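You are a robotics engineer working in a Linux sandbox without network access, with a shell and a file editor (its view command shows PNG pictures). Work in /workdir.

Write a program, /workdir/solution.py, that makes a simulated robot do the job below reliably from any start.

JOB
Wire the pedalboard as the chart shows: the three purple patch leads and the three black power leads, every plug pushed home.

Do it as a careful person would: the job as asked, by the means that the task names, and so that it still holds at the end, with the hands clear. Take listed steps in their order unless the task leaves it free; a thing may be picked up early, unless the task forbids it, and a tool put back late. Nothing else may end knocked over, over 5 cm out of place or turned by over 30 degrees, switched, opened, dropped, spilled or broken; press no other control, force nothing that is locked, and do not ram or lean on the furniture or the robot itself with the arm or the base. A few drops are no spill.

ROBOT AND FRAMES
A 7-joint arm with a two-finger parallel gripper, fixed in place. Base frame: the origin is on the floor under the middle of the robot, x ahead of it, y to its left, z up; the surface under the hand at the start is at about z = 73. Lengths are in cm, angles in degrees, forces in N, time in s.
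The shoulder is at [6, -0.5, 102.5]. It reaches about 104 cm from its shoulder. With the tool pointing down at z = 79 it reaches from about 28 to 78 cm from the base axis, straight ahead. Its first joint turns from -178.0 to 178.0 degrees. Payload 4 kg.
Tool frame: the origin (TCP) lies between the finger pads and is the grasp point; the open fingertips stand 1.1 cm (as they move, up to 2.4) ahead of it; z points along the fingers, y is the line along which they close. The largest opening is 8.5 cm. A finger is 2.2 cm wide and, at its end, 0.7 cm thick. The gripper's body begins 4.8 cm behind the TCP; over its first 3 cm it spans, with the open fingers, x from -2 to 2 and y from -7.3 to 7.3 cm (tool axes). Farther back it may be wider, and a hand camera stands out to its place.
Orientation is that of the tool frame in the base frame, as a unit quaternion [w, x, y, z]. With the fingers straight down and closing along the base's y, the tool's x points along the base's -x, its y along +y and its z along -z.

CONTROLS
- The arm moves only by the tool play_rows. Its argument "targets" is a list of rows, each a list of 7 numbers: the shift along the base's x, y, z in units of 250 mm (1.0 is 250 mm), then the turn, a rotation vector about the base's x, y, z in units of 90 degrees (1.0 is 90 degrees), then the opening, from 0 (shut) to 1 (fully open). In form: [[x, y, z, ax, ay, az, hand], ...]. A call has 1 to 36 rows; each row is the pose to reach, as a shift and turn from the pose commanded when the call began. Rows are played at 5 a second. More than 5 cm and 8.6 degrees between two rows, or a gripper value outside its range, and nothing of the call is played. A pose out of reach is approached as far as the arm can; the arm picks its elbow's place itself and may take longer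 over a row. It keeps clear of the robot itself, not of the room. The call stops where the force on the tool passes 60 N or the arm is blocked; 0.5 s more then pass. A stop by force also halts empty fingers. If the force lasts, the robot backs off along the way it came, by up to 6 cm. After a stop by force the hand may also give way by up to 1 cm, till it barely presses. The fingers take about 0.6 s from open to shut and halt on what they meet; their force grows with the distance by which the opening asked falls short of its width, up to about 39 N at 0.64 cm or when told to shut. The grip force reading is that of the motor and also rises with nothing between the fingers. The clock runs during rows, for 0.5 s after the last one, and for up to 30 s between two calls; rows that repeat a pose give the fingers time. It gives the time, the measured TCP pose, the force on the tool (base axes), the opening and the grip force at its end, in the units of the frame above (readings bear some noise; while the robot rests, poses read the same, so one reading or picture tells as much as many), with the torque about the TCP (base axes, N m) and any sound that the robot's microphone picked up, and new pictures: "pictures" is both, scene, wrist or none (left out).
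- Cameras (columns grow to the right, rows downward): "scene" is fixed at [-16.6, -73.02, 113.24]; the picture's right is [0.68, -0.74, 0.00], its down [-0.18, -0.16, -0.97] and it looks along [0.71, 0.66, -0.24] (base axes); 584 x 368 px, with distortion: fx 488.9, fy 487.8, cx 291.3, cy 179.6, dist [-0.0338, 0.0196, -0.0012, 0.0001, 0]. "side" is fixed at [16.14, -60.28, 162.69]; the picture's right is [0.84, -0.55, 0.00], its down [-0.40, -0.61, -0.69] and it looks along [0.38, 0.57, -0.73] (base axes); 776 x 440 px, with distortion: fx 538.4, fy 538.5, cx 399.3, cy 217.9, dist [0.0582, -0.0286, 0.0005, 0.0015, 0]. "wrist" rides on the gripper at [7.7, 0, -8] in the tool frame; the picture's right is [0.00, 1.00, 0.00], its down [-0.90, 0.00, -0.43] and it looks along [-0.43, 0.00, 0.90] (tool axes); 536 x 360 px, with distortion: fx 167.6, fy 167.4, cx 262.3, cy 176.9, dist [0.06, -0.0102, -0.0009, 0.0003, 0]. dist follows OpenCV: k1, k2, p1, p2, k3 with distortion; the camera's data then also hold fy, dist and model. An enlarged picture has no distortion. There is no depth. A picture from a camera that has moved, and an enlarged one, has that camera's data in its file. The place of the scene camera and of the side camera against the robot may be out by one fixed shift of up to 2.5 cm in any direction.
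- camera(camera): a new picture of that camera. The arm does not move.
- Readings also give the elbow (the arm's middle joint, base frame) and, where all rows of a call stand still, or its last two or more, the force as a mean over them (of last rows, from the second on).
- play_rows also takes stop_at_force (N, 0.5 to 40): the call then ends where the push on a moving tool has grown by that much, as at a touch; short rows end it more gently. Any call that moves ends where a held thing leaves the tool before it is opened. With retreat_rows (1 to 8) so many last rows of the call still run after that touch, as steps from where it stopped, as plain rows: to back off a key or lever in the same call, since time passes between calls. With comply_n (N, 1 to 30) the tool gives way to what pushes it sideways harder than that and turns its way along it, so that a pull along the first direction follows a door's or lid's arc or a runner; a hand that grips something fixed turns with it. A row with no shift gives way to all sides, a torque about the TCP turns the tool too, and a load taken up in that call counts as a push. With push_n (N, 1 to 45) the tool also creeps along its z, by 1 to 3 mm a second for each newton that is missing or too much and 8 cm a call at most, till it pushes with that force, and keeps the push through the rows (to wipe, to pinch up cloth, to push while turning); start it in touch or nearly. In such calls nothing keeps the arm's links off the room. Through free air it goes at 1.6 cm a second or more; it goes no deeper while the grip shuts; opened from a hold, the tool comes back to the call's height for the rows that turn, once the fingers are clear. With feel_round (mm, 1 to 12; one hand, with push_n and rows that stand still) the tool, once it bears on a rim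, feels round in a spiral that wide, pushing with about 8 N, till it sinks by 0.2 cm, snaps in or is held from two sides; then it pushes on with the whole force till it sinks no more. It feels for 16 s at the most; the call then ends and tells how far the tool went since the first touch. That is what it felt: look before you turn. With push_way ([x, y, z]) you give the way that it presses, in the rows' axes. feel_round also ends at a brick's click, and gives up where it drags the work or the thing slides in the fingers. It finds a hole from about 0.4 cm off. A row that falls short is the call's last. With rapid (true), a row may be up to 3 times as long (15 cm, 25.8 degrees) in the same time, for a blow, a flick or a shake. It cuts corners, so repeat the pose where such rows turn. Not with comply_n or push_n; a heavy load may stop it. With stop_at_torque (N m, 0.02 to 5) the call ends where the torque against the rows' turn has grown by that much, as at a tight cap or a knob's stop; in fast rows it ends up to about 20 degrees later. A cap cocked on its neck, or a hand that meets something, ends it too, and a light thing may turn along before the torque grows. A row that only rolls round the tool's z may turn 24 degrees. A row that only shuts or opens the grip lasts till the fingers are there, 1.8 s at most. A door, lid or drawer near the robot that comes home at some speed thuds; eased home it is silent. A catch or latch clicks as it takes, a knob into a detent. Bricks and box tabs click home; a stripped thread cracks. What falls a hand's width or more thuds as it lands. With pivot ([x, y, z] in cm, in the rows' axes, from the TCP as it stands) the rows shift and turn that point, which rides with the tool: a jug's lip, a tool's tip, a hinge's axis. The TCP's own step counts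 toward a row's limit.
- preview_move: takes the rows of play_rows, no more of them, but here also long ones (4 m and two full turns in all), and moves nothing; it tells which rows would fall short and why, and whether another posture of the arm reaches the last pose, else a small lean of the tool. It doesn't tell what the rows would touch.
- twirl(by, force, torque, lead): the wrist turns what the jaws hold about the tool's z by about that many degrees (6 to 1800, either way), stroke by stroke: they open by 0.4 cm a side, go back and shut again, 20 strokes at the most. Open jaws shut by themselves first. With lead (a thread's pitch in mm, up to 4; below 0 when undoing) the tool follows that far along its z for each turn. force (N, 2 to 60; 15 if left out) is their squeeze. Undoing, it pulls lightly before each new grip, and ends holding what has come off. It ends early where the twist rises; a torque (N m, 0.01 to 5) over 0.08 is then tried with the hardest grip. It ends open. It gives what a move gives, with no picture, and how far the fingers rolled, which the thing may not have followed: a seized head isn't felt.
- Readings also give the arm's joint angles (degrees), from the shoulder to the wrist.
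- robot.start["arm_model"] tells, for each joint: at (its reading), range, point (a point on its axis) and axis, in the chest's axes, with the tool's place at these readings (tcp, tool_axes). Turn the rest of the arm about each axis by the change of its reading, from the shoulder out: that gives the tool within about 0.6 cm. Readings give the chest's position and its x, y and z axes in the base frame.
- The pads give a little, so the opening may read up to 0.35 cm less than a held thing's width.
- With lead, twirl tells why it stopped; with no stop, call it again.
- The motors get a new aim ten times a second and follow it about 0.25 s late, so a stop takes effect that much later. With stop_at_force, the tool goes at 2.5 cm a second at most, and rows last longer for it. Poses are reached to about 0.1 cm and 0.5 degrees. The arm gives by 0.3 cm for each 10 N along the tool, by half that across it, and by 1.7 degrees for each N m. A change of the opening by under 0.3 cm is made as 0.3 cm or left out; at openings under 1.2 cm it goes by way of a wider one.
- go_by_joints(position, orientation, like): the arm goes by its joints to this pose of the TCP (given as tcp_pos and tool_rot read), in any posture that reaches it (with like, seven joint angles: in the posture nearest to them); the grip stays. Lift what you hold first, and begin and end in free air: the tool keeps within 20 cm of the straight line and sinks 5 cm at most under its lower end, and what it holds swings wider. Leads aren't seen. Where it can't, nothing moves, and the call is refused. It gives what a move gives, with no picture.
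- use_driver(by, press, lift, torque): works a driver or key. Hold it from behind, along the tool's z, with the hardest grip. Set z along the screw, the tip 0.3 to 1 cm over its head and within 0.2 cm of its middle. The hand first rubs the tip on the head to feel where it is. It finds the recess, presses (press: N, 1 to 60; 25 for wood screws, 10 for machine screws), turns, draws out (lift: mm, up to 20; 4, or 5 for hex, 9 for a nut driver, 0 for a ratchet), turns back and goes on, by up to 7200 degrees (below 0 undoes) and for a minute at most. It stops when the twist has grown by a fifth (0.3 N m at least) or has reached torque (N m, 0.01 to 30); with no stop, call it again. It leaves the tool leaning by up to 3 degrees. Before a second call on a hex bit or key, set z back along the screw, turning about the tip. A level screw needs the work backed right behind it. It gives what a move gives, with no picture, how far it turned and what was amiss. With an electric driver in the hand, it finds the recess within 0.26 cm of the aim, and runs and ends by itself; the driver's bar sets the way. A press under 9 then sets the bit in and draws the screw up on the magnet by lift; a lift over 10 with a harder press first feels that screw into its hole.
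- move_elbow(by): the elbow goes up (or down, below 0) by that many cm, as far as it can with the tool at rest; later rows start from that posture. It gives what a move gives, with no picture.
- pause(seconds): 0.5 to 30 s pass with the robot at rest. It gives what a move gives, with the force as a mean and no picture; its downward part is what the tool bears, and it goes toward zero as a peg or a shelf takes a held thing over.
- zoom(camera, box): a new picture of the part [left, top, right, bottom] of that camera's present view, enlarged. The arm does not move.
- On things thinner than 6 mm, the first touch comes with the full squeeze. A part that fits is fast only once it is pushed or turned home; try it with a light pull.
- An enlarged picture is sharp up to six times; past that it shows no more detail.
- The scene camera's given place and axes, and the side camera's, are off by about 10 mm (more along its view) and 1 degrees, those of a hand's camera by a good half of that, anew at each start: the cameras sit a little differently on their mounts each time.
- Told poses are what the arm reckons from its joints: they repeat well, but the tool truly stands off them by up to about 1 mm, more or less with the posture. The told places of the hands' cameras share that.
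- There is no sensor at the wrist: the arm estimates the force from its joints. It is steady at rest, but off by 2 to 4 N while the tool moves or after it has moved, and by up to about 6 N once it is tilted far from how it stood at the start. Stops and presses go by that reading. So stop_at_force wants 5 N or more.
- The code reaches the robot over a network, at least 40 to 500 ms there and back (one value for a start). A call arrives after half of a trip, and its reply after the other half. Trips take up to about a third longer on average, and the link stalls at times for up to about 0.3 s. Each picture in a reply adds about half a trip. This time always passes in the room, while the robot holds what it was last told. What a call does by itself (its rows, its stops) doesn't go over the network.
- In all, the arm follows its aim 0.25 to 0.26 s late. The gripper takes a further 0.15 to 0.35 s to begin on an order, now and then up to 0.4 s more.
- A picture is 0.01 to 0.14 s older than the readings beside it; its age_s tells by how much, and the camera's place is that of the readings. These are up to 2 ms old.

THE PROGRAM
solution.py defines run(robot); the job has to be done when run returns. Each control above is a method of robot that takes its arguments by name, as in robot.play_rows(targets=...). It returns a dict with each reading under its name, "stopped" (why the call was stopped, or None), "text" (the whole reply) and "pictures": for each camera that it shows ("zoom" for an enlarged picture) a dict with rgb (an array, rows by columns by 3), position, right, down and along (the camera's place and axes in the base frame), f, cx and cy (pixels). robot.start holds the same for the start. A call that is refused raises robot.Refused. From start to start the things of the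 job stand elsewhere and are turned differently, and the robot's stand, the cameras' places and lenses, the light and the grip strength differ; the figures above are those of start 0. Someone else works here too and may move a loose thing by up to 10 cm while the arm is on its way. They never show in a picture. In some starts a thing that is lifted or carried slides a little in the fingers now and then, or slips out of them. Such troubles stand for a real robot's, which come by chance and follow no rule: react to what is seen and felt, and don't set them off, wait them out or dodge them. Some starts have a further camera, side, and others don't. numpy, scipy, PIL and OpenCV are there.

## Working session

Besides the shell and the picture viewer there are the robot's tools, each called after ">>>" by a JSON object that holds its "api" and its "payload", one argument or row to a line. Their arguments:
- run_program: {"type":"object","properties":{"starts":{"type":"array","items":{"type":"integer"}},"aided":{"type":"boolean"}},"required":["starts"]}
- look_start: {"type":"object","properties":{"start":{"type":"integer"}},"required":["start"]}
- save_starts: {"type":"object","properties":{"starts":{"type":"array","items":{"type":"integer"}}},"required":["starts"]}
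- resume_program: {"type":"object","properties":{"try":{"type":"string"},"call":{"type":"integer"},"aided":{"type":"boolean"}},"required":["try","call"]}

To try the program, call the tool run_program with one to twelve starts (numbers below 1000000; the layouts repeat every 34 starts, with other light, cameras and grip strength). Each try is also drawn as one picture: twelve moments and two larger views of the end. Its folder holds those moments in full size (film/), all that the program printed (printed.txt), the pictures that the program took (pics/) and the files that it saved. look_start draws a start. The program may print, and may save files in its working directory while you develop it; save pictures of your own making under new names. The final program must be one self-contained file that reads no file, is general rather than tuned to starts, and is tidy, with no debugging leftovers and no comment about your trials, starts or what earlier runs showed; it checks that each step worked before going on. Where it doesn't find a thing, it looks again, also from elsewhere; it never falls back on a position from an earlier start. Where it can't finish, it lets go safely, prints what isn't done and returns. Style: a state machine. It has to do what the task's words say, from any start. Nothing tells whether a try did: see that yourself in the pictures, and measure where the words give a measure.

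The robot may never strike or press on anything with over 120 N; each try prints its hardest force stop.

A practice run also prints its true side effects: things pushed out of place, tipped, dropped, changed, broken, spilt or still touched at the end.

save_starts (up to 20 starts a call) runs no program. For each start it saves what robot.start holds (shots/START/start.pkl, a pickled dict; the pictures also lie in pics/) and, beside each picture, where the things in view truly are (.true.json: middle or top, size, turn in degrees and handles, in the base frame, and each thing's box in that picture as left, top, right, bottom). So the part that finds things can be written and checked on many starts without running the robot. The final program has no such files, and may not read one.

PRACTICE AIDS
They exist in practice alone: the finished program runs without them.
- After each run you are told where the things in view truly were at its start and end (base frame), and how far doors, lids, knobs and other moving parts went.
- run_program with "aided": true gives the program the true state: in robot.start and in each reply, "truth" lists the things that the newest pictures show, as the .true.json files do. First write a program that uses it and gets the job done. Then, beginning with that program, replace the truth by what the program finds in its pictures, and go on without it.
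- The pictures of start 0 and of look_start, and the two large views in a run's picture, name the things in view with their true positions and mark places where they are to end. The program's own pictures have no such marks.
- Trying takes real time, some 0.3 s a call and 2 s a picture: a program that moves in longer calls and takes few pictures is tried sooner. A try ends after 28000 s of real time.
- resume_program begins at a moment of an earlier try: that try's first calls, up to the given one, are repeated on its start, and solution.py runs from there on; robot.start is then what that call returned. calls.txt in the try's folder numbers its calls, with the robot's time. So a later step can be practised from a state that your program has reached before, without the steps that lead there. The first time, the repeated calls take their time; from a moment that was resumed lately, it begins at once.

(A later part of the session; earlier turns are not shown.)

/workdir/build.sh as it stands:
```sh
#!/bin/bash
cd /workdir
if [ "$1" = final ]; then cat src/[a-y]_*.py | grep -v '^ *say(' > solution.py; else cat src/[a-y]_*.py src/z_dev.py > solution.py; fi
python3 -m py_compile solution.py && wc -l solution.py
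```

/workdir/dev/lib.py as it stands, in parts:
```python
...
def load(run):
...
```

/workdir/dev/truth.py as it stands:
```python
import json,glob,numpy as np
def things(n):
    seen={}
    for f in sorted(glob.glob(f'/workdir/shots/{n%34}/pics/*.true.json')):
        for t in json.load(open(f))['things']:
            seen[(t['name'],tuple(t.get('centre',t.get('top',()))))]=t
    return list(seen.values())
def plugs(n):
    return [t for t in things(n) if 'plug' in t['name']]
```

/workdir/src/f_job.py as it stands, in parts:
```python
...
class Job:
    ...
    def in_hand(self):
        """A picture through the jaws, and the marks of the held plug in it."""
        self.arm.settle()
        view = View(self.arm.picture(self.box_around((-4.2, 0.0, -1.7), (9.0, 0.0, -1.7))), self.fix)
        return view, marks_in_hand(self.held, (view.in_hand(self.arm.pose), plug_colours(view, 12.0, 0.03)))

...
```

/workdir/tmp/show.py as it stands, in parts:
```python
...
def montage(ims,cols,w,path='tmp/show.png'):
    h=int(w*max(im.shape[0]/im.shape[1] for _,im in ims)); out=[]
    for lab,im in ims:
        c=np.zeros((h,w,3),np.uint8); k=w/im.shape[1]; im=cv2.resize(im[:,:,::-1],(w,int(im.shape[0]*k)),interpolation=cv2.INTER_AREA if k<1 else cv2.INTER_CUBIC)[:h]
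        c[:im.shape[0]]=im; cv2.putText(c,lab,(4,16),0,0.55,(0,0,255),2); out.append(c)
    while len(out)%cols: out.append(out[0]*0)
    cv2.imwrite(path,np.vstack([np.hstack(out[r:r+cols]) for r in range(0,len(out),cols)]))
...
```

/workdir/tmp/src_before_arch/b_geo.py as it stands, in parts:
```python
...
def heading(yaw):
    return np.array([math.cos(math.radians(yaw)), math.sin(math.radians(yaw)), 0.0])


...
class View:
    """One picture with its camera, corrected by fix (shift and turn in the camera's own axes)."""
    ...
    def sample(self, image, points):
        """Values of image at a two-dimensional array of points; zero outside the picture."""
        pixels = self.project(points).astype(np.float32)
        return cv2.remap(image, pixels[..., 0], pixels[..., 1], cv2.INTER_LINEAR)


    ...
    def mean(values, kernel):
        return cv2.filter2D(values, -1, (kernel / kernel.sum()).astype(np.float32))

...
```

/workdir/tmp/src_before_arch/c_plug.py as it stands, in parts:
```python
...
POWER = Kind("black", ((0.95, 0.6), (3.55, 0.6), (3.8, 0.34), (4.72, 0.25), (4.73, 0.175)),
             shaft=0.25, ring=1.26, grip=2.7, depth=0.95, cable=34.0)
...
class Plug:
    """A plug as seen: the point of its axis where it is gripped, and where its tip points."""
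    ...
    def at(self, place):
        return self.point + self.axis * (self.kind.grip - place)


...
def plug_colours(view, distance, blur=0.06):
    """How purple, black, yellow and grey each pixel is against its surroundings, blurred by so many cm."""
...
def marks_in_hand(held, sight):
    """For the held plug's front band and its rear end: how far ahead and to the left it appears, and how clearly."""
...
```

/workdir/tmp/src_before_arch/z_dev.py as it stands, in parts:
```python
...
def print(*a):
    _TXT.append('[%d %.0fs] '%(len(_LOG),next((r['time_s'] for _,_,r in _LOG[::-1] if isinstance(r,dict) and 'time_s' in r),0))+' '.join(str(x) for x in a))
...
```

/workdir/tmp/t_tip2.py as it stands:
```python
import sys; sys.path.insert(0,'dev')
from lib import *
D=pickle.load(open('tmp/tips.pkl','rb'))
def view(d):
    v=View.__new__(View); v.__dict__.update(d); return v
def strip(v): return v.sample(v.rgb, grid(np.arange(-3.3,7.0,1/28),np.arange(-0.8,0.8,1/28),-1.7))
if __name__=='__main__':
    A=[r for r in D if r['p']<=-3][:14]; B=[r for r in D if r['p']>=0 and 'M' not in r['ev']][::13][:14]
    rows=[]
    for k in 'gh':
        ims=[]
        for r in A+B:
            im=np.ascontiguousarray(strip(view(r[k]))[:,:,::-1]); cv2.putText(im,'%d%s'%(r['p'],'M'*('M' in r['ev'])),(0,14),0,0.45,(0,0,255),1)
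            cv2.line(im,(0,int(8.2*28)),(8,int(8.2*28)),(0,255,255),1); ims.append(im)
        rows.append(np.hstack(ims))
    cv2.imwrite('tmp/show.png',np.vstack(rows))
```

View /workdir/tmp/show.png

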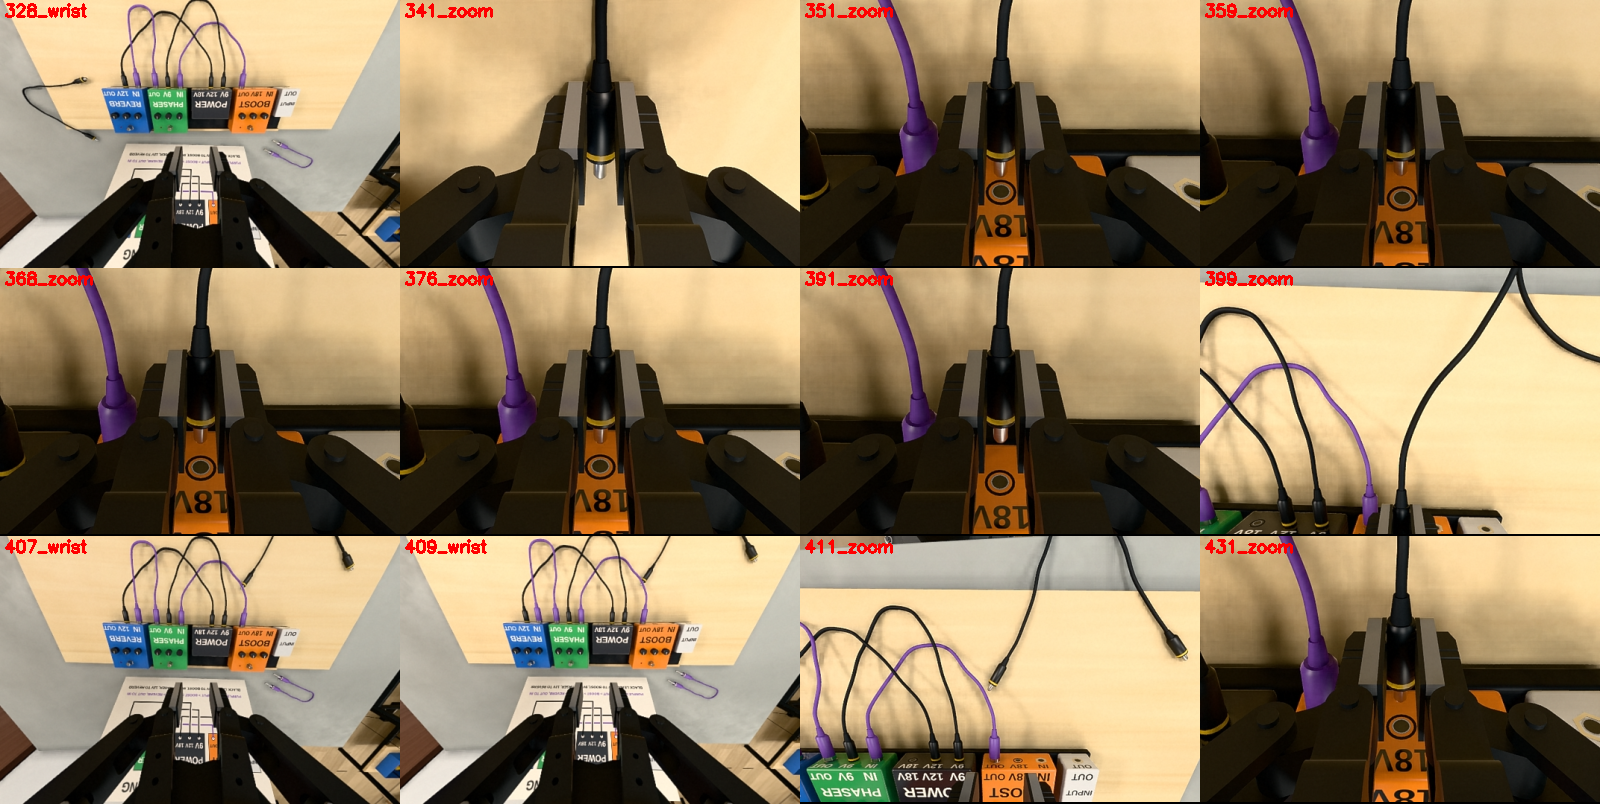

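```bash
cd /workdir && cp solution.py tmp/final_032.py && cp -r src tmp/src_032 && ./build.sh && cat src/c_plug.py
```

```text
1669 solution.py
# ---------------------------------------------------------------- finding plugs

@dataclass(frozen=True)
class Kind:
    """A kind of plug; places along it are measured from its tip.

    outline: (place, radius) along its coloured body; shaft: radius of its metal shaft; ring: place of its
    yellow ring; grip: place at which it is held; depth: how far it goes into a socket; cable: the lead's length.
    """
    colour: str
    outline: tuple
    shaft: float
    ring: float | None
    grip: float
    depth: float
    cable: float

    @property
    def radius(self):
        return self.outline[0][1]

    @property
    def length(self):
        return self.outline[3][0]


JACK = Kind("purple", ((3.55, 0.7), (6.1, 0.7), (6.4, 0.4), (7.31, 0.3), (7.32, 0.21)),
            shaft=0.31, ring=None, grip=4.9, depth=3.0, cable=28.0)
POWER = Kind("black", ((0.95, 0.6), (3.55, 0.6), (3.8, 0.34), (4.72, 0.25), (4.73, 0.175)),
             shaft=0.25, ring=1.26, grip=2.7, depth=0.95, cable=34.0)
TIP_SHIFT_PER_DEGREE = 0.09


@dataclass(eq=False)
class Plug:
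    """A plug as seen: the point of its axis where it is gripped, and where its tip points."""
    kind: Kind
    point: np.ndarray
    yaw: float
    pitch: float = 0.0
    score: float = 0.0

    @property
    def axis(self):
        return turn("z", self.yaw) @ turn("y", -self.pitch)[:, 0]

    def at(self, place):
        return self.point + self.axis * (self.kind.grip - place)


def near(plug, others, distance):
    """Whether one of the others is of the same kind and lies within that distance of plug."""
    return any(other.kind is plug.kind and np.linalg.norm(other.point - plug.point) < distance for other in others)


def plug_colours(view, distance, blur=0.06):
    """How purple, black, yellow and grey each pixel is against its surroundings, blurred by so many cm."""
    scale = view.focal[0] / distance
    rgb = cv2.GaussianBlur(view.rgb.astype(np.float32), (0, 0), max(0.7, 0.03 * scale))
    red, green, blue = cv2.split(rgb)
    value = rgb.max(2)
    total = rgb.sum(2) + 0.15 * np.percentile(value[::4, ::4], 75)

    def square(side):
        return np.ones((2 * round(side * scale / 2) + 1,) * 2, np.uint8)

    purple = ((red + blue) / 2 - green) / total * ramp(np.minimum(blue - green, red - 0.6 * green) / total, 0.0, 0.05)
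    ground = cv2.morphologyEx(value, cv2.MORPH_CLOSE, square(2.4))
    yellow = np.maximum(green - blue, 0) * ramp(green / (red + 1), 0.55, 0.68) * ramp(red / (green + 1), 0.8, 1.0)
    yellowest = cv2.dilate(yellow, square(0.5))
    maps = {"purple": ramp(purple / np.clip(cv2.dilate(purple, square(0.6)), 0.11, 0.17), 0.3, 0.7),
            "black": ramp(value / (ground + 1), 0.62, 0.32),
            "yellow": ramp(yellow / total, 0.095, 0.18) * ramp(yellow / (yellowest + 1), 0.25, 0.65),
            "grey": ramp((value - rgb.min(2)) / total, 0.1, 0.05)}
    return {name: cv2.GaussianBlur(image.astype(np.float32), (0, 0), max(0.6, blur * scale))
            for name, image in maps.items()}


@functools.cache
def plug_model(kind, part):
    """For each colour, test points (place, sideways, toward the camera, weight) on the front, rear or whole plug."""
    places, radii = np.array(kind.outline).T
    edge = 0.12

    def over(stations, radius=None):
        points = []
        for place in stations:
            r = radius or np.interp(place, places, radii)
            points += [(place, t, math.sqrt(r * r - t * t)) for t in (0.75 * (edge - r), 0.0, 0.75 * (r - edge))]
        return points

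    def beside(stations, gap=edge, radius=None):
        return [(place, side * ((radius or np.interp(place, places, radii)) + gap), 0.0)
                for place in stations for side in (-1, 1)]

    own, end = kind.colour, kind.length
    if kind.ring is None:
        first, shaft = places[0] + edge, np.linspace(0.4, 2.6, 5)
        front = [(own, 1.0, over([first])), (own, -1.0, over([places[0] - edge], radii[0]))]
        extra = [("grey", 0.15, over(shaft, kind.shaft)), ("grey", -0.15, beside(shaft, radius=kind.shaft))]
    else:
        first, extra = kind.ring + 0.3, []
        front = [("yellow", 1.0, over([kind.ring])), ("yellow", -1.0, over([kind.ring - 0.3, first]))]
    step = (radii[3] - radii[4]) / 2
    body, relief = np.linspace(first, places[1] - edge, 6), np.linspace(places[2] + edge, end - edge, 4)
    rear = [(own, 1.0, beside(end - np.array([0.1, 0.2, 0.3]), -step)),
            (own, -1.0, beside(end + np.array([0.15, 0.25, 0.35]), step)),
            (own, 0.5, beside(relief[1:], -step)), (own, -0.5, beside(relief[1:], step))]
    whole = [(own, 0.55, over(body) + beside(body, -edge)), (own, -0.55, beside(body)),
             (own, 0.2, over(relief)), (own, -0.25, beside(relief)), (own, -0.1, beside([end + edge, end + 0.4])),
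             (own, -0.1, beside([places[2] + edge], -edge, radii[0])),
             (own, -0.3, beside(places[0] - np.array([0.6, 1.0, 1.4]), -edge, radii[0])),
             *((colour, 0.3 * weight, points) for colour, weight, points in front), *extra]
    model = {}
    for colour, weight, points in {"front": front, "rear": rear, "whole": whole}[part]:
        model.setdefault(colour, []).extend((*point, weight / len(points)) for point in points)
    return {colour: np.array(points) for colour, points in model.items()}


def plug_score(kind, sights, poses, part="whole"):
    """How well a plug at each pose (x, y, z, yaw, pitch) matches the sights: about 1 is perfect."""
    yaw, pitch = np.radians(poses[:, 3]), np.radians(poses[:, 4])
    axis = np.stack([np.cos(yaw) * np.cos(pitch), np.sin(yaw) * np.cos(pitch), np.sin(pitch)], -1)
    score = np.zeros(len(poses))
    for view, colours in sights:
        sideways = unit(np.cross(axis, view.position - poses[:, :3]))
        axes = np.stack([-axis, sideways, np.cross(sideways, axis)], 1)
        for colour, model in plug_model(kind, part).items():
            points = poses[:, None, :3] + (model[:, :3] - [kind.grip, 0, 0]) @ axes
            score += view.sample(colours[colour], points) @ model[:, 3]
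    return score / len(sights)


def fit_plug(plug, sights, free=False):
    """Refine a plug's pose: lying level at its height, or with height and pitch free as well."""
    steps = np.diag([0.15, 0.15, 0.2, 4.0, 4.0])[[0, 1, 2, 3, 4] if free else [0, 1, 3]]
    pose, score = climb(lambda poses: plug_score(plug.kind, sights, poses),
                        np.r_[plug.point, plug.yaw, plug.pitch], steps)
    return Plug(plug.kind, pose[:3], wrap(pose[3]), pose[4], score)


def fit_ends(plug, sight):
    """The plug slid along its axis, and turned end for end, to where it matches best."""
    poses = np.array([[*(plug.point + shift * plug.axis), plug.yaw + flip, 0.0]
                      for shift in np.linspace(-1.5, 1.5, 31) for flip in (0, 180)])
    pose = poses[np.argmax(plug_score(plug.kind, [sight], poses))]
    return fit_plug(Plug(plug.kind, pose[:3], pose[3]), [sight])


def shows(plug, sight):
    """Whether all of the plug lies in the picture and matches well enough; a black one must show its yellow ring."""
    view, colours = sight
    if not view.holds([plug.at(0), plug.at(plug.kind.length)]):
        return False
    if plug.kind.ring is not None:
        arc = np.array([turn("x", angle) @ UP for angle in (-40, -20, 0, 20, 40)]) @ turn("z", plug.yaw).T
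        ring = plug.at(plug.kind.ring) + plug.kind.radius * arc[:, None]
        if view.sample(colours["yellow"], ring + np.linspace(-0.3, 0.3, 7)[:, None] * plug.axis).max(1).mean() < 0.15:
            return False
    return plug.score > 0.45


def find_plugs(kind, sight, middle, reach, floor):
    """Plugs within reach of middle, best first; floor gives the height of what bears them, NaN where none can lie."""
    view, colours = sight
    span = np.arange(-reach, reach, 0.15)
    plane = grid(middle[0] + span, middle[1] + span, 0.0)
    heights = floor(plane)
    plane[..., 2] = np.nan_to_num(heights, nan=TABLE_HEIGHT) + kind.radius
    image = view.sample(colours[kind.colour], plane)
    core = cv2.GaussianBlur(image, (0, 0), 2.5)
    blobs = (core - 0.6 * cv2.GaussianBlur(image, (0, 0), 7.0)) * (core > 0.62) * np.isfinite(heights)
    shifts = grid([-0.5, 0.0, 0.5], [-0.5, 0.0, 0.5], np.arange(0.0, 360.0, 12.0)).reshape(-1, 3)
    found = []
    for i, j in peaks(blobs, 0.25, 7)[:40]:
        poses = np.r_[plane[round(i), round(j)], 0.0, 0.0] + shifts @ np.eye(5)[[0, 1, 3]]
        scores = plug_score(kind, [sight], poses)
        for pose in poses[np.argsort(-scores)[:4]] if scores.max() > 0.2 else []:
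            found.append(fit_ends(fit_plug(Plug(kind, pose[:3], pose[3]), [sight]), sight))
    plugs = []
    for plug in sorted(found, key=lambda plug: -plug.score):
        if shows(plug, sight) and all(np.linalg.norm(plug.point - other.point) > 1.2 for other in plugs):
            plugs.append(plug)
    return plugs


def marks_in_hand(held, sight):
    """For the held plug's front band and its rear end: how far ahead and to the left it appears, and how clearly."""
    known = np.r_[held.point, held.yaw, held.pitch]

    def mark(part, aheads, lefts):
        shifts = grid(aheads, lefts, 0.0).reshape(-1, 3)
        scores = plug_score(held.kind, [sight], known + np.c_[shifts, np.zeros((len(shifts), 2))], part)
        near_best = np.maximum(scores - scores.max() + 0.03, 0.0)
        return *np.average(shifts[:, :2], 0, near_best), scores.max()

    front = mark("front", np.arange(-1.5, 1.5, 0.02), [0.0])
    return np.array([front, mark("rear", front[0] + np.arange(-0.8, 0.8, 0.02), np.arange(-0.3, 0.31, 0.02))])


def nose_tilted(held, view, ahead):
    """A jack plug just gripped so far ahead, tilted as its metal tip shows: a stiff cable can prop its rear up."""
    image = np.sqrt(cv2.GaussianBlur(view.rgb.astype(np.float32), (0, 0), 1.0))
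    shifts = np.arange(-0.9, 0.5, 0.02)
    centres = held.at(0.12) + np.outer(ahead + shifts, held.axis)[:, None]
    rays = np.array([heading(angle) for angle in (-50, -25, 0, 25, 50)])

    def contrast(*bands):
        inner, outer = (np.mean([view.sample(image, centres + radius * rays) for radius in band], 0) for band in bands)
        return np.linalg.norm(inner - outer, axis=-1).mean(1)

    edge = contrast((0.2, 0.25), (0.35, 0.4)) - 1.5 * contrast((0.4, 0.45), (0.65, 0.8))
    if edge.max() < 0.8:
        return held
    pitch = np.average(shifts, 0, np.maximum(edge - 0.85 * edge.max(), 0)) / TIP_SHIFT_PER_DEGREE
    if not 1.3 < abs(pitch) < 9:
        return held
    rise = (JACK.depth - JACK.grip) * math.sin(math.radians(pitch))
    return dataclasses.replace(held, point=held.point + rise * UP, pitch=pitch)


def clear_marks(marks):
    return marks[:, 2] > (0.3, 0.6)


def slipped(held, marks):
    """The held plug, moved in the jaws by the least slide and tilt that explain its marks; None without marks."""
    kind, clear = held.kind, clear_marks(marks)
    if not clear.any():
        return None
    spots = [held.at(kind.ring or kind.outline[0][0]) + kind.radius * UP, held.at(kind.length)]
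    effects = []
    for spot in spots:
        (ahead, _, up), (arm_ahead, _, arm_up) = spot - CAMERA_SEAT, spot - held.point
        effects.append([1.0, -ahead / up, math.radians(-ahead / up * arm_ahead - arm_up)])
    effects, seen = np.array(effects)[clear], marks[clear, 0]
    if clear.all() and abs(seen[1] - seen[0]) > 0.11 or np.abs(seen).max() > 0.3:
        spread = np.diag([0.3, 0.2, 4.0]) ** 2
        noise = 0.04 ** 2 * np.eye(len(seen))
        change = spread @ effects.T @ np.linalg.solve(effects @ spread @ effects.T + noise, seen)
    else:
        change = [seen.mean(), 0.0, 0.0]
    sideways = marks[1, 1] if clear[1] else 0.0
    return Plug(kind, held.point + [change[0], sideways, change[1]], held.yaw, held.pitch + change[2])
```

>>> {"api": "run_program", "payload": {
  "starts": [357034,306029]
}}

```text
start 357034: the program ran to its end; ended at 809 s after 426 calls; force stops 0; side effects: none; picture: runs/033_start357034/film.png
truly, at the start (base frame, cm): purple patch lead middle [74.1, 40.4, 73.3]; purple jack plug middle [70.8, 29.9, 73.6], turned 151.0 degrees; purple jack plug middle [67.1, 31.9, 73.6], turned 151.0 degrees; purple patch lead middle [44.2, 37.0, 74.5]; purple jack plug middle [55.1, 38.9, 74.8], turned -91.0 degrees; purple jack plug middle [55.0, 34.7, 74.8], turned -91.0 degrees; purple patch lead middle [33.8, 22.8, 74.5]; purple jack plug middle [35.7, 12.0, 74.8], turned 179.0 degrees; purple jack plug middle [31.5, 12.0, 74.8], turned 179.0 degrees; black power lead middle [33.0, -15.3, 74.5]; black power plug middle [31.1, -4.1, 74.8], turned -1.0 degrees; black power plug middle [35.3, -4.2, 74.8], turned -1.0 degrees; black power lead middle [68.6, -38.9, 73.3]; black power plug middle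 [71.4, -27.8, 73.6], turned -25.0 degrees; black power plug middle [75.2, -29.6, 73.6], turned -25.0 degrees; black power lead middle [43.5, -29.0, 74.5]
truly, at the end (base frame, cm): purple patch lead middle [36.8, 23.2, 76.5]; purple jack plug middle [47.2, 25.5, 78.5], turned -91.0 degrees; purple jack plug middle [47.1, 20.6, 78.5], turned -91.0 degrees; purple patch lead middle [36.0, -9.2, 76.7]; purple jack plug middle [46.6, -7.4, 78.5], turned -92.0 degrees; purple jack plug middle [46.4, -11.8, 78.5], turned -92.0 degrees; purple patch lead middle [37.2, 6.8, 76.4]; purple jack plug middle [47.0, 14.4, 78.5], turned -91.0 degrees; purple jack plug middle [46.7, -1.2, 78.5], turned -92.0 degrees; black power lead middle [35.6, 3.1, 76.3]; black power plug middle [46.3, 9.7, 78.5], turned -91.0 degrees; black power plug middle [45.9, -4.3, 78.5], turned -92.0 degrees; black power lead middle [37.1, 10.0, 77.1]; black power plug middle [46.1, 3.5, 78.5], turned -92.0 degrees; black power plug middle [46.4, 17.4, 78.5], turned 91.0 degrees; black power lead middle [36.4, -3.9, 76.6]
[427 809s] All six leads are plugged in.

start 306029: the program ran to its end; ended at 842 s after 458 calls; force stops 0; side effects: none; picture: runs/033_start306029/film.png
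truly, at the start (base frame, cm): purple patch lead middle [83.3, 42.7, 73.3]; purple jack plug middle [83.3, 31.6, 73.6], turned 169.0 degrees; purple jack plug middle [79.2, 32.5, 73.6], turned 169.0 degrees; purple patch lead middle [57.3, 42.4, 74.5]; purple jack plug middle [68.1, 44.6, 74.8], turned -90.0 degrees; purple jack plug middle [68.1, 40.4, 74.8], turned -90.0 degrees; purple patch lead middle [47.4, 27.9, 74.5]; purple jack plug middle [49.6, 17.1, 74.8], turned -180.0 degrees; purple jack plug middle [45.4, 17.0, 74.8], turned -180.0 degrees; black power lead middle [47.7, -10.3, 74.5]; black power plug middle [45.5, 0.9, 74.8], turned 0.0 degrees; black power plug middle [49.7, 0.9, 74.8], turned 0.0 degrees; black power lead middle [82.2, -36.2, 73.3]; black power plug middle [79.7, -25.1, 73.6], turned 2.0 degrees; black power plug middle [83.9, -24.9, 73.6], turned 2.0 degrees; black power lead middle [58.6, -23.6, 74.5]
truly, at the end (base frame, cm): purple patch lead middle [50.3, 29.2, 77.2]; purple jack plug middle [60.8, 26.0, 78.5], turned -89.0 degrees; purple jack plug middle [60.8, 30.9, 78.5], turned 91.0 degrees; purple patch lead middle [50.5, -4.1, 76.7]; purple jack plug middle [61.1, -2.0, 78.5], turned -90.0 degrees; purple jack plug middle [61.0, -6.4, 78.5], turned -90.0 degrees; purple patch lead middle [51.3, 11.9, 76.4]; purple jack plug middle [60.9, 19.8, 78.5], turned -89.0 degrees; purple jack plug middle [61.0, 4.2, 78.5], turned -90.0 degrees; black power lead middle [49.7, 8.2, 76.4]; black power plug middle [60.2, 15.1, 78.5], turned -89.0 degrees; black power plug middle [60.3, 1.1, 78.5], turned -90.0 degrees; black power lead middle [51.1, 15.2, 77.1]; black power plug middle [60.3, 8.9, 78.5], turned -90.0 degrees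; black power plug middle [60.1, 22.9, 78.5], turned 93.0 degrees; black power lead middle [50.7, 1.3, 76.6]
[459 842s] All six leads are plugged in.
```

```bash
cd /workdir && python3 - <<'E'
import cv2,numpy as np,sys
sys.path.insert(0,'tmp')
from show import montage
R='runs/032_start357034/pics/'
ids=['330_zoom','332_zoom','334_zoom','336_zoom']
ims=[(i,cv2.imread(R+i+'.png')[:,:,::-1]) for i in ids]
ids=['341_zoom','351_zoom','359_zoom','368_zoom','376_zoom','391_zoom','422_zoom','431_zoom']
for i in ids:
    im=cv2.imread(R+i+'.png')[:,:,::-1]; h,w=im.shape[:2]
    ims.append((i,im[int(h*.12):int(h*.85),int(w*.25):int(w*.75)]))
montage(ims,4,400)
E
cat runs/032_start357034/pics/351_zoom.json | head -c 900; cat src/d_arm.py | sed -n 1,60p
```

```text
{"position": [35.59, 17.78, 88.36], "right": [0.0255, 0.9997, -0.0026], "down": [0.9031, -0.022, 0.429], "along": [0.4288, -0.0132, -0.9034], "f": 468.6, "cx": 267.5, "cy": 55.5, "age_s": 0.11}# ---------------------------------------------------------------- the arm

FULL_OPENING = 8.5
FINGERTIP = 2.4
CAMERA_SEAT = np.array([-7.7, 0.0, 8.0])
TOOL_IN_HAND = np.diag([-1.0, 1.0, -1.0])


def fingertips(opening):
    return np.array([(x, side * (opening / 2 + y), -FINGERTIP)
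                     for x in (-1.1, 1.1) for y in (0, 0.7) for side in (-1, 1)])


def hand_outline(opening):
    """Points on the outside of fingers, body, wrist and camera, in the hand's axes."""
    fingers = [(x * depth, side * (opening / 2 + width), z) for x in (-1, 0, 1) for side in (-1, 1)
               for z, depth, width in ((-1.0, 1.1, 1.3), (1.4, 1.3, 1.8), (3.0, 1.8, 2.6), (4.8, 2.0, 3.1))]
    body = [4.5 * heading(angle) + z * UP for angle in range(0, 360, 45) for z in (8, 13, 19, 26)]
    camera = CAMERA_SEAT + grid([-2.5, 2.5], [-2.5, 2.5], [-1.2, 4.0]).reshape(-1, 3)
    return np.vstack([fingertips(opening), fingers, body, camera])


class Arm:
    """Moves the hand through poses and keeps track of the pose last commanded."""

    def __init__(self, robot):
        self.robot = robot
        self.opening = FULL_OPENING
        self.aim = np.zeros(6)
        self.sounds = ""
        self.note(robot.start)
        self.aim = self.pose
        model = robot.start["arm_model"]
        joints = np.array(model["point"])
        self.shoulder = np.array(robot.start["chest position"]) + [*joints[0, :2], joints[1, 2]]
        self.upper_arm, self.forearm, self.hand_length = np.linalg.norm(
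            np.diff([joints[1], joints[3], joints[5], model["tcp"]], axis=0), axis=1)

    def note(self, reply):
        axes = Rotation.from_quat(np.roll(reply["tool_rot"], -1)).as_matrix() @ TOOL_IN_HAND
        self.pose = pose_with(reply["tcp_pos"], axes, self.aim[3])
        self.force = np.array(reply.get("mean force", reply["force"]), float)
        self.joints = reply["joint angles"]
        self.width = reply["grip_width"]
        self.halted = bool(reply.get("stopped"))
        self.sounds += f" {reply.get('heard') or ''}"

    @property
    def empty(self):
        return self.width < 0.15

    def azimuth(self, point):
        return bearing(point[:3] - self.shoulder)

    def unwound(self, yaw, point):
        """That yaw, counted the way the last joint gets there."""
        return self.azimuth(point) + wrap(yaw - self.azimuth(point))

    def reaches(self, pose, spare=0.0):
        down = -hand_axes(pose)[:, 2]
```

View /workdir/tmp/show.png

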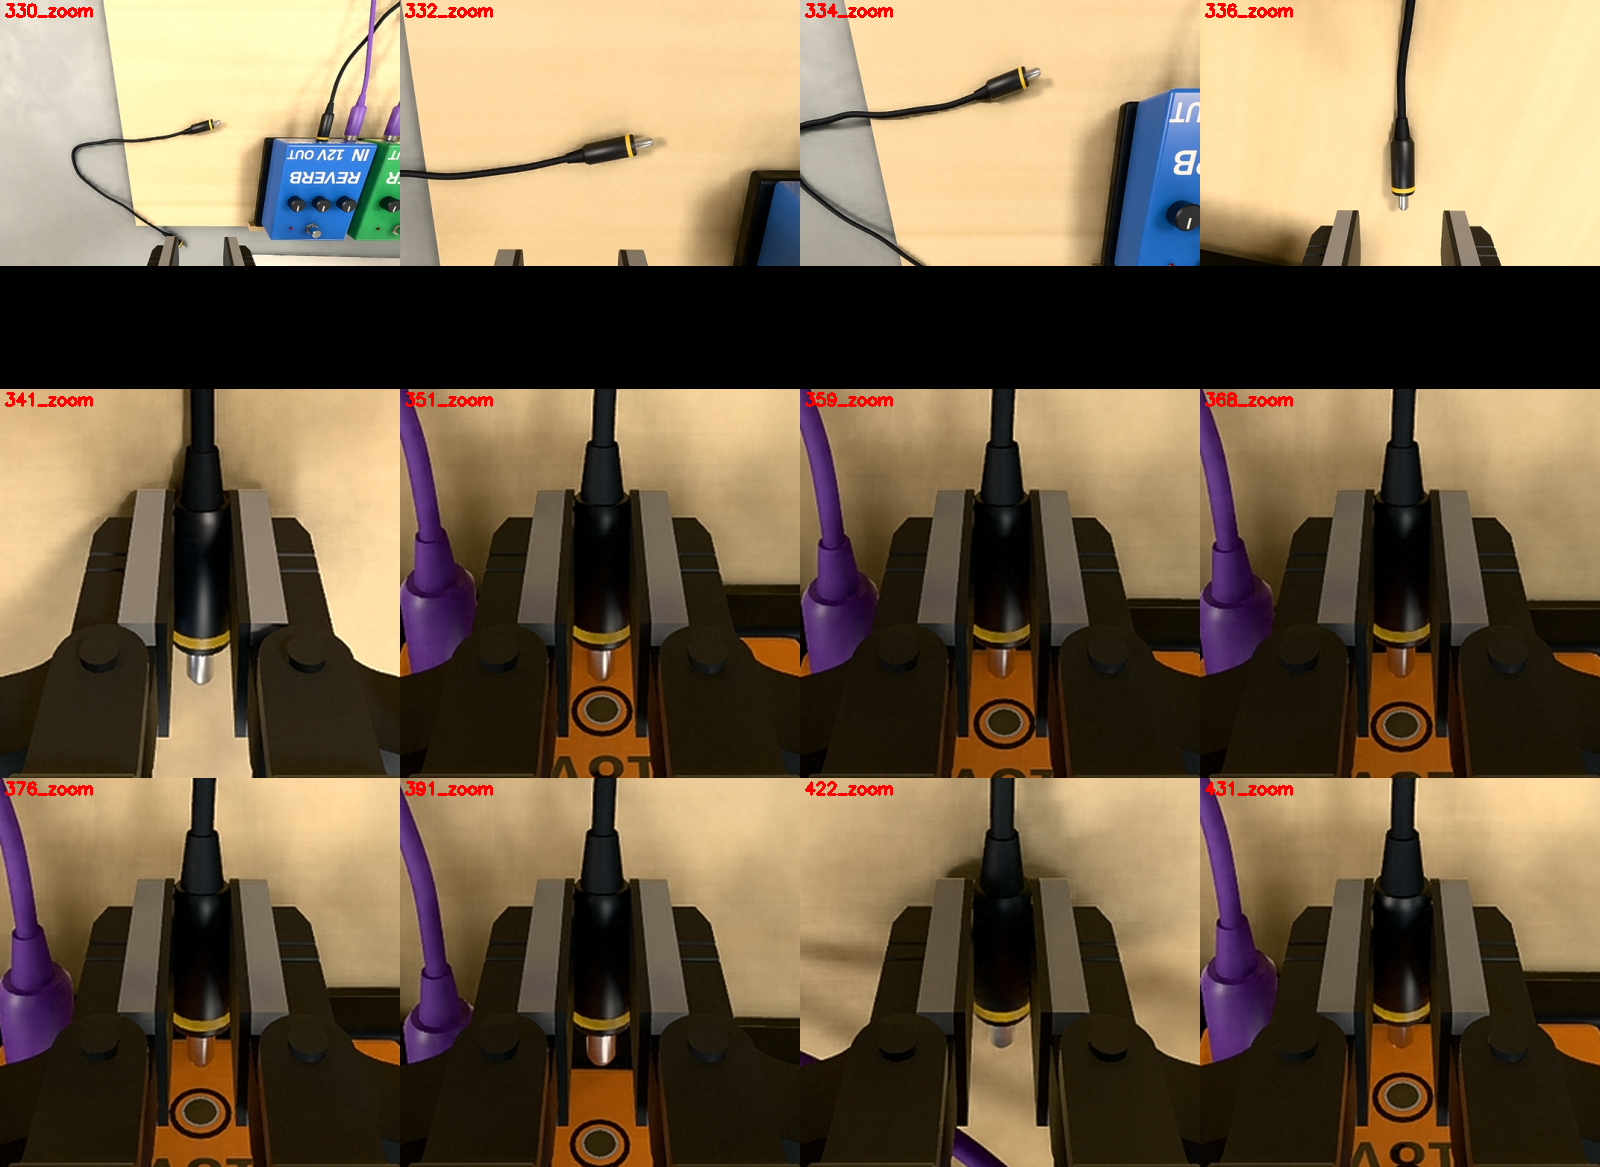

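```bash
cd /workdir && for i in 351 359 368 376 391 431; do python3 -c "
import json,math;j=json.load(open('runs/032_start357034/pics/${i}_zoom.json'));print($i,j['position'],round(math.degrees(math.acos(-j['along'][2])),1))"; done; python3 - <<'E'
import glob,re,collections
C=collections.Counter()
for f in sorted(glob.glob('runs/0[23]*/notes.txt')):
    run=f.split('/')[1]
    if run[:3] not in('020','021','022','023','024','025','031','033'): continue
    sock=None;miss=0;info=''
    for l in open(f):
        m=re.match(r'\[(\d+) \d+s\] (\w+ \w+) plug .*(free.*)',l)
        if m: sock=m[2];miss=0;info=m[3];c=m[1]
        if 'MISS' in l: miss+=1
        done='snap' in l
        if done or ('put down' in l and miss):
            kind='P' if sock.endswith('V') else 'J'
            C[kind,miss,done]+=1
            if miss>=2: print(run,c,sock,miss,done,info)
            miss=0
for k in sorted(C): print(k,C[k])
E
```

```text
351 [35.59, 17.78, 88.36] 25.4
359 [35.81, 17.71, 88.51] 23.5
368 [35.93, 17.81, 88.55] 23.1
376 [35.89, 17.88, 88.55] 23.4
391 [35.93, 17.84, 88.58] 23.3
431 [37.33, 18.2, 88.38] 25.6
020_start26 390 REVERB IN 3 False free 0.05 1 score 1.10 1.11 
020_start26 390 REVERB IN 4 False free 0.05 1 score 1.10 1.11 
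020_start26 525 PHASER OUT 3 False free 0.26 -6 score 0.95 1.09 PROPPED
020_start26 593 PHASER OUT 3 False free 0.24 -5 score 0.97 1.08 
020_start26 661 PHASER OUT 4 False free 0.33 -6 score 0.85 1.08 PROPPED
020_start27 224 POWER 12V 2 False free 0.01 0 score 0.56 0.56 
020_start27 327 POWER 12V 4 False free 0.00 0 score 0.59 0.59 
020_start27 428 POWER 12V 4 False free 0.37 -9 score 0.55 0.75 PROPPED
020_start27 530 POWER 12V 3 False free 0.46 -12 score 0.55 0.78 PROPPED
020_start27 614 POWER 12V 4 False free 0.06 -1 score 0.72 0.72 
020_start27 719 POWER 12V 2 False free -0.05 -2 score 0.72 0.72 
020_start28 222 PHASER OUT 3 False free 0.24 -4 score 0.99 1.09 
020_start28 283 PHASER OUT 4 False free 0.26 -7 score 0.95 1.13 
020_start28 353 PHASER OUT 4 False free 0.26 -7 score 0.95 1.13 
020_start28 421 PHASER OUT 3 False free 0.32 -7 score 0.88 1.13 
020_start28 481 PHASER OUT 4 False free 0.25 -7 score 0.95 1.13 
020_start28 548 PHASER OUT 4 False free 0.27 -6 score 0.94 1.13 
020_start28 618 PHASER OUT 4 False free 0.31 -7 score 0.92 1.14 
020_start28 686 PHASER OUT 4 False free 0.31 -7 score 0.93 1.14 
021_start27 260 POWER 12V 4 False free 0.43 -4 score 0.57 0.66 
021_start27 336 POWER 12V 3 False free -0.29 -6 score 0.59 0.61 
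021_start28 227 PHASER OUT 4 False free 0.25 -4 score 0.96 1.06 
022_start34 130 POWER 9V 2 False free 0.14 -4 score 0.80 0.87 
023_start34 49 PHASER IN 4 False free 0.03 -1 score 1.09 1.09 
025_start30602 49 PHASER IN 3 True free 0.10 0 score 1.13 1.14 
031_start224421 185 POWER 12V 5 False free 0.43 -3 score 0.50 0.63 PROPPED
('J', 0, True) 421
('J', 1, True) 5
('J', 3, False) 5
('J', 3, True) 1
('J', 4, False) 10
('P', 0, True) 433
('P', 1, True) 1
('P', 2, False) 3
('P', 3, False) 2
('P', 4, False) 4
('P', 5, False) 1
```

```bash
cd /workdir && cat src/e_bench.py | sed -n 60,150p; cat src/z_dev.py; ls dev tmp/*.py
```

```text
        seen = view.sample(np.ones(view.rgb.shape[:2], np.float32), points) > 0.99
        self.clutter[seen] = view.sample(np.maximum(colours["purple"], colours["black"]), points)[seen] > 0.5

    def room(self, points):
        """How far each of the points is from any lead seen on the board, from the pedals and from the board's edge."""
        bare = ~self.clutter & np.isfinite(self.floor(self.board.world(self.cells)))
        distance = cv2.distanceTransform(np.pad(bare, 1).astype(np.uint8), cv2.DIST_L2, 3) * 0.25
        index = np.round((self.board.local(points) - self.cells[0, 0])[..., :2] / 0.25).astype(int) + 1
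        index = np.clip(index, 0, np.array(distance.shape) - 1)
        return distance[index[..., 0], index[..., 1]]


# ---------------------------------------------------------------- planning a grasp

RAKE_OPENING = 1.2
RAKE_LENGTH = 7.0


@dataclass
class Grasp:
    """How to take a plug; a true grasp holds it square in the jaws, fit to be pushed home."""
    pose: np.ndarray
    opening: float
    held: Plug
    true: bool

    @property
    def hover(self):
        return np.r_[from_hand(self.pose, [0.0, 0.0, 7.0]), self.pose[3:]]


def grasp_styles():
    """Ways to set the jaws on a plug as (skew, lean, roll, shift along it, spare opening), the plainest first."""
    styles = itertools.product([flip + skew for flip in (0, 180) for skew in (0, 20, -20, 35, -35, 48, -48)],
                               (0, 10, -10, 18, -18, 25, -25, 32, -32), (0, 7, -7), (0.0, -1.0, 1.0), (1.7, 0.9))
    return sorted(styles, key=lambda s: abs(wrap(2 * s[0])) / 50 + (abs(s[0]) > 90) * 0.7 + abs(s[1]) / 20
                  + abs(s[2]) / 8 + abs(s[3]) * 0.9 + (s[4] < 1) * 0.3)


def set_jaws(plug, style, arm, bench):
    """The grasp of that style, or None where the arm cannot reach it or the hand would not fit."""
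    skew, lean, roll, shift, spare = style
    kind, slant = plug.kind, math.radians(abs(wrap(2 * skew)) / 2)
    facing = 1 if abs(skew) < 90 else -1
    opening = 2 * kind.radius / math.cos(slant) + 2.2 * math.tan(slant) + spare
    point = plug.at(kind.grip + shift)
    pose = pose_of(point, arm.unwound(plug.yaw + skew, point), facing * plug.pitch + lean, roll)
    low_corner = np.array([np.clip(-lean / 45, -0.55, 0.55), 0.0, 0.0])
    pose[:3] = from_hand(pose, -low_corner)
    tips = from_hand(pose, fingertips(opening))
    floor = bench.floor(tips)
    if np.isnan(floor).any():
        return None
    rise = max(FINGERTIP - 0.7, (floor + 0.04 - tips[:, 2]).max() / hand_axes(pose)[2, 2])
    pose[:3] = from_hand(pose, [0.0, 0.0, rise])
    pads = from_hand(pose, grid([-1.1, 1.1], [-kind.radius, kind.radius], -FINGERTIP))
    held = Plug(kind, low_corner + [facing * shift, 0.0, -rise], 90.0 - 90.0 * facing, -facing * lean)
    grasp = Grasp(pose, opening, held, not any(style[:4]) and rise < FINGERTIP - 0.35 and -20 < plug.pitch < 20)
    if pads[..., 2].min(0).max() > point[2] - 0.25 or not arm.reaches(pose) or not arm.reaches(grasp.hover):
        return None
    outline = hand_outline(opening)
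    swept = np.vstack([from_hand(pose, outline + height * UP) for height in (0.0, 1.5, 3.0, 5.0, 7.0)])
    return grasp if bench.clearance(swept) > 0.25 else None


def in_the_way(plug, grasp, sights):
    """The share of the ground that the fingers cross in which other leads lie."""
    sideways = np.linspace(0.0, grasp.opening / 2 + 0.85, 12)
    points = from_hand(grasp.pose, grid(np.linspace(-1.25, 1.25, 11), np.r_[-sideways, sideways], 0.3 - FINGERTIP))
    beside = np.abs((points - plug.point) @ heading(plug.yaw + 90)) > plug.kind.radius + 0.25
    covered = [view.sample(np.maximum(colours["purple"], colours["black"]), points) > 0.6 for view, colours in sights]
    return float(np.all(covered, 0)[beside].mean())


def plan_grasp(plug, sights, arm, bench, skip=0):
    """The plainest grasp with bare ground under the fingers, else the least hindered; skip passes over so many."""
    options = []
    for style in grasp_styles():
        grasp = set_jaws(plug, style, arm, bench)
        if grasp is not None:
            options.append((max(in_the_way(plug, grasp, sights), 0.02), len(options), grasp))
            if sum(share <= 0.02 for share, _, _ in options) > skip or len(options) > 150:
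                break
    return sorted(options)[min(skip, len(options) - 1)][2] if options else None


def plan_rake(plug, arm, bench):
    """The hover, start and end of a stroke in which the fingertips draw a far plug toward the robot, or None."""
    kind, outline = plug.kind, hand_outline(RAKE_OPENING)
    away = min((plug.yaw - 90, plug.yaw + 90), key=lambda yaw: abs(wrap(yaw - arm.azimuth(plug.point))))
    for shift, skew, lean in itertools.product((-0.2, 0.5, 1.2), (0, 15, -15, 30, -30), range(0, 33, 4)):


# DEV recorder
import pickle as _pk, builtins as _bi, traceback as _tb
_LIMIT=1600; _LOG=[]; _TXT=[]
def print(*a):
    _TXT.append('[%d %.0fs] '%(len(_LOG),next((r['time_s'] for _,_,r in _LOG[::-1] if isinstance(r,dict) and 'time_s' in r),0))+' '.join(str(x) for x in a))
say=print
class _Rec:
    def __init__(s,r): s._r=r; s.start=r.start; s.Refused=r.Refused; _LOG.append(('start',{},r.start))
    def __getattr__(s,n):
        def call(**k):
            try: rep=getattr(s._r,n)(**k)
            except s.Refused as e:
                _LOG.append((n,k,str(e))); print('REFUSED',n,e); raise
            _LOG.append((n,k,rep))
            if rep.get('time_s',0)>_LIMIT: raise RuntimeError('dev time limit')
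            if n=='play_rows' and (rep['stopped'] and 'as much as was asked' not in rep['stopped'] or 'out of reach' in rep['text']):
                print('!!',rep['stopped'],[l for l in rep['text'].split('\n') if 'out of reach' in l],rep['joint angles'])
            if rep.get('heard') and rep['heard']!='snap': print('heard',rep['heard'])
            return rep
        return call
def run(robot):
    r=_Rec(robot); job=None
    try:
        job=Job(r); job.run()
    except Exception: print(_tb.format_exc())
    finally:
        if job is not None and job.bench is not None:
            _pk.dump(dict(origin=job.row.origin,yaw=job.row.yaw,fix=job.fix,sides=job.bench.sides,chart=(job.bench.chart.origin,job.bench.chart.yaw)),open('state.pkl','wb'))
        for _,_,rep in _LOG:
            if isinstance(rep,dict):
                for p in rep.get('pictures',{}).values(): p['jpg']=cv2.imencode('.jpg',p.pop('rgb')[:,:,::-1],[cv2.IMWRITE_JPEG_QUALITY,97,cv2.IMWRITE_JPEG_SAMPLING_FACTOR,cv2.IMWRITE_JPEG_SAMPLING_FACTOR_444])[1]
        _pk.dump(_LOG,open('log.pkl','wb')); open('notes.txt','w').write('\n'.join(_TXT)+'\n'); _bi.print(_TXT[-1][-300:])
tmp/c_plug_old.py
tmp/charts.py
tmp/d53.py
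tmp/d55.py
tmp/e1.py
tmp/e2.py
tmp/ed.py
tmp/final_032.py
tmp/fk.py
tmp/hook.py
tmp/hook2.py
tmp/land.py
tmp/mkset.py
tmp/mont.py
tmp/nog.py
tmp/odd.py
tmp/pitch.py
tmp/plan.py
tmp/rowscores.py
tmp/show.py
tmp/stops.py
tmp/survey.py
tmp/t21.py
tmp/t_aim.py
tmp/t_box.py
tmp/t_chart.py
tmp/t_col.py
tmp/t_det.py
tmp/t_hand.py
tmp/t_hand2.py
tmp/t_marks.py
tmp/t_marks2.py
tmp/t_plug.py
tmp/t_rake.py
tmp/t_refind.py
tmp/t_rest.py
tmp/t_row.py
tmp/t_s1.py
tmp/t_sock.py
tmp/t_tip.py
tmp/t_tip2.py
tmp/t_tip3.py
tmp/t_tip4.py
tmp/t_tip5.py
tmp/t_track.py
tmp/tab.py
tmp/trace.py
tmp/tsurvey.py
tmp/yel.py
tmp/yel2.py
tmp/yel3.py

dev:
base.py
geo.py
kin.py
lib.py
sock.py
truth.py
```

```bash
cd /workdir && cat tmp/t_tip5.py; nproc; cat > tmp/ptip_set.py <<'E'
import sys; sys.path.insert(0,'/workdir/dev')
from lib import *
import re,json
from multiprocessing import Pool
def one(run):
    out=[]
    try: L,S,P,row=load(run)
    except Exception as e: return out
    byi={p['i']:p for p in P}
    sock=None
    lines=open('/workdir/runs/'+run+'/notes.txt').read().split('\n')
    for n,l in enumerate(lines):
        m=re.match(r'\[(\d+) \d+s\] (\w+ \w+) plug .*(free.*)',l)
        if m: sock=m[2];info=m[3]
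        m=re.match(r'\[(\d+) \d+s\] +gripped',l)
        if m and sock.endswith('V'):
            miss=0;res=None;inhand=None
            for k in lines[n+1:]:
                if 'MISS' in k: miss+=1
                mm=re.match(r'\[(\d+) \d+s\] +in hand',k)
                if mm and inhand is None: inhand=int(mm[1])
                if 'snap' in k: res=True;break
                if ' plug [' in k or 'put down' in k: res=False;break
            def pick(c):
                c=max(i for i in byi if i<c); p=byi[c]
                return p['view'].in_hand(p['pose'])
            if inhand: out.append(dict(run=run,c=int(m[1]),sock=sock,info=info,miss=miss,res=res,grip=pick(int(m[1])),hand=pick(inhand)))
    for o in out:
        for k in('grip','hand'): o[k]=o[k].__dict__
    return out
runs=[r for r in sorted(os.listdir('/workdir/runs')) if r[:3] in('020','021','022','023','024','025','031','033')]
with Pool(6) as p: D=sum(p.map(one,runs),[])
pickle.dump(D,open('/workdir/tmp/ptip.pkl','wb')); print(len(D))
E
python3 tmp/ptip_set.py
```

```text
import sys; sys.path.insert(0,'dev')
from lib import *
from t_tip2 import view
D=pickle.load(open('tmp/tips2.pkl','rb')); held=Plug(JACK,np.array([0,0,-1.7]),0.0)
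def tip(v,ahead,mode):
    image = np.sqrt(cv2.GaussianBlur(v.rgb.astype(np.float32), (0, 0), 1.0)); shifts = np.arange(-0.9, 0.5, 0.02)
    centres = held.at(0.12) + np.outer(ahead + shifts, held.axis)[:, None]; rays = np.array([heading(angle) for angle in (-50, -25, 0, 25, 50)])
    def contrast(*bands):
        inner, outer = (np.mean([v.sample(image, centres + radius * rays) for radius in band], 0) for band in bands)
        return np.linalg.norm(inner - outer, axis=-1).mean(1)
    e=contrast((0.2, 0.25), (0.35, 0.4))-mode*contrast((0.4, 0.45), (0.65, 0.8))
    return np.average(shifts,0,np.maximum(e-e.max()+0.15*abs(e.max()),0)),e.max()
ok=np.array(['M' not in r['ev'] and r['p']>=0 for r in D])
for mode in (0.5,1.0,1.5,2.0):
    A=np.array([tip(view(r['g']),r['m'][0],mode) for r in D]); bad=ok&(np.abs(A[:,0])>0.12)
    print(mode,'median',np.median(A[ok],0),'clarity 2,10%',np.percentile(A[ok,1],[2,10]),'wrong:',A[bad].round(2).tolist())
2
457
```

```bash
cd /workdir && cat > tmp/ptip.py <<'E'
import sys; sys.path.insert(0,'/workdir/dev')
from lib import *
D=pickle.load(open('/workdir/tmp/ptip.pkl','rb')); held=Plug(POWER,np.array([0,0,-1.7]),0.0)
def view(d):
    v=View.__new__(View); v.__dict__.update(d); return v
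def tip(v,ahead,mode=1.0,r=0.25,place=0.1):
    image = np.sqrt(cv2.GaussianBlur(v.rgb.astype(np.float32), (0, 0), 1.0)); shifts = np.arange(-0.45, 0.6, 0.02)
    centres = held.at(place) + np.outer(ahead + shifts, held.axis)[:, None]; rays = np.array([heading(angle) for angle in (-50, -25, 0, 25, 50)])
    def contrast(*bands):
        inner, outer = (np.mean([v.sample(image, centres + (r+radius) * rays) for radius in band], 0) for band in bands)
        return np.linalg.norm(inner - outer, axis=-1).mean(1)
    e=contrast((-0.11, -0.06), (0.04, 0.09))-mode*contrast((0.09, 0.14), (0.3, 0.4))
    return np.average(shifts,0,np.maximum(e-e.max()+0.15*abs(e.max()),0)),e.max()
if __name__=='__main__':
    for o in D:
        for k in('grip','hand'):
            v=view(o[k]); o['m'+k]=marks_in_hand(held,(v,plug_colours(v,12.0,0.03)))
    pickle.dump(D,open('/workdir/tmp/ptip.pkl','wb'))
    ok=np.array([o['miss']==0 and o['res']==True for o in D])
    for mode in(0,0.5,1,1.5):
        A=np.array([tip(view(o['grip']),o['mgrip'][0,0],mode) for o in D])
        print(mode,np.percentile(A[ok,0],[0,1,5,25,50,75,95,99,100]),np.percentile(A[ok,1],[1,10,50]))
    for o in D:
        if o['miss']: print(o['run'],o['c'],o['miss'],o['res'],o['info'],np.round(tip(view(o['grip']),o['mgrip'][0,0]),2),'gap %.2f %.2f'%(o['mgrip'][1,0]-o['mgrip'][0,0],o['mhand'][1,0]-o['mhand'][0,0]),'front %.2f %.2f'%(o['mgrip'][0,0],o['mhand'][0,0]))
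E
python3 tmp/ptip.py
```

```text
0 [-0.45 -0.45 -0.45 -0.45 -0.26 -0.08 -0.04 -0.03  0.14] [1.22 1.98 3.24]
0.5 [-0.45 -0.45 -0.45 -0.45 -0.09 -0.06 -0.03 -0.    0.15] [0.44 1.36 2.69]
1 [-0.45 -0.45 -0.45 -0.28 -0.07 -0.05 -0.02  0.02  0.16] [-0.95  0.74  2.2 ]
1.5 [-0.45 -0.45 -0.45 -0.1  -0.06 -0.04 -0.01  0.2   0.28] [-2.57  0.03  1.92]
020_start27 231 2 False free 0.01 0 score 0.56 0.56  [0.25 0.59] gap 0.62 0.02 front -0.03 -0.03
020_start27 334 4 False free 0.00 0 score 0.59 0.59  [-0.43  2.33] gap 0.33 0.36 front -0.14 -0.16
020_start27 435 4 False free 0.37 -9 score 0.55 0.75 PROPPED [-0.09  0.75] gap -0.11 -0.00 front -0.03 -0.04
020_start27 537 3 False free 0.46 -12 score 0.55 0.78 PROPPED [-0.03  1.75] gap -0.57 -0.01 front 0.10 0.00
020_start27 621 4 False free 0.06 -1 score 0.72 0.72  [-0.09  2.26] gap -0.02 0.02 front -0.14 -0.12
020_start27 726 2 False free -0.05 -2 score 0.72 0.72  [-0.05  1.95] gap -0.02 0.04 front -0.13 -0.14
020_start27 806 2 None free 0.41 -10 score 0.58 0.76 PROPPED [-0.06  1.88] gap -0.07 -0.30 front -0.10 -0.08
021_start26 131 1 True free -0.10 -2 score 0.95 0.95  [-0.07  2.39] gap -0.04 0.03 front -0.14 -0.23
021_start27 267 4 False free 0.43 -4 score 0.57 0.66  [0.1  0.05] gap -0.49 0.51 front 0.23 0.21
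021_start27 343 3 False free -0.29 -6 score 0.59 0.61  [-0.37  0.54] gap 0.28 0.34 front -0.12 -0.16
022_start34 137 2 False free 0.14 -4 score 0.80 0.87  [-0.16  2.59] gap -0.03 0.03 front -0.08 -0.03
031_start224421 192 5 False free 0.43 -3 score 0.50 0.63 PROPPED [-0.02  1.24] gap -0.04 -0.02 front -0.06 -0.14
```

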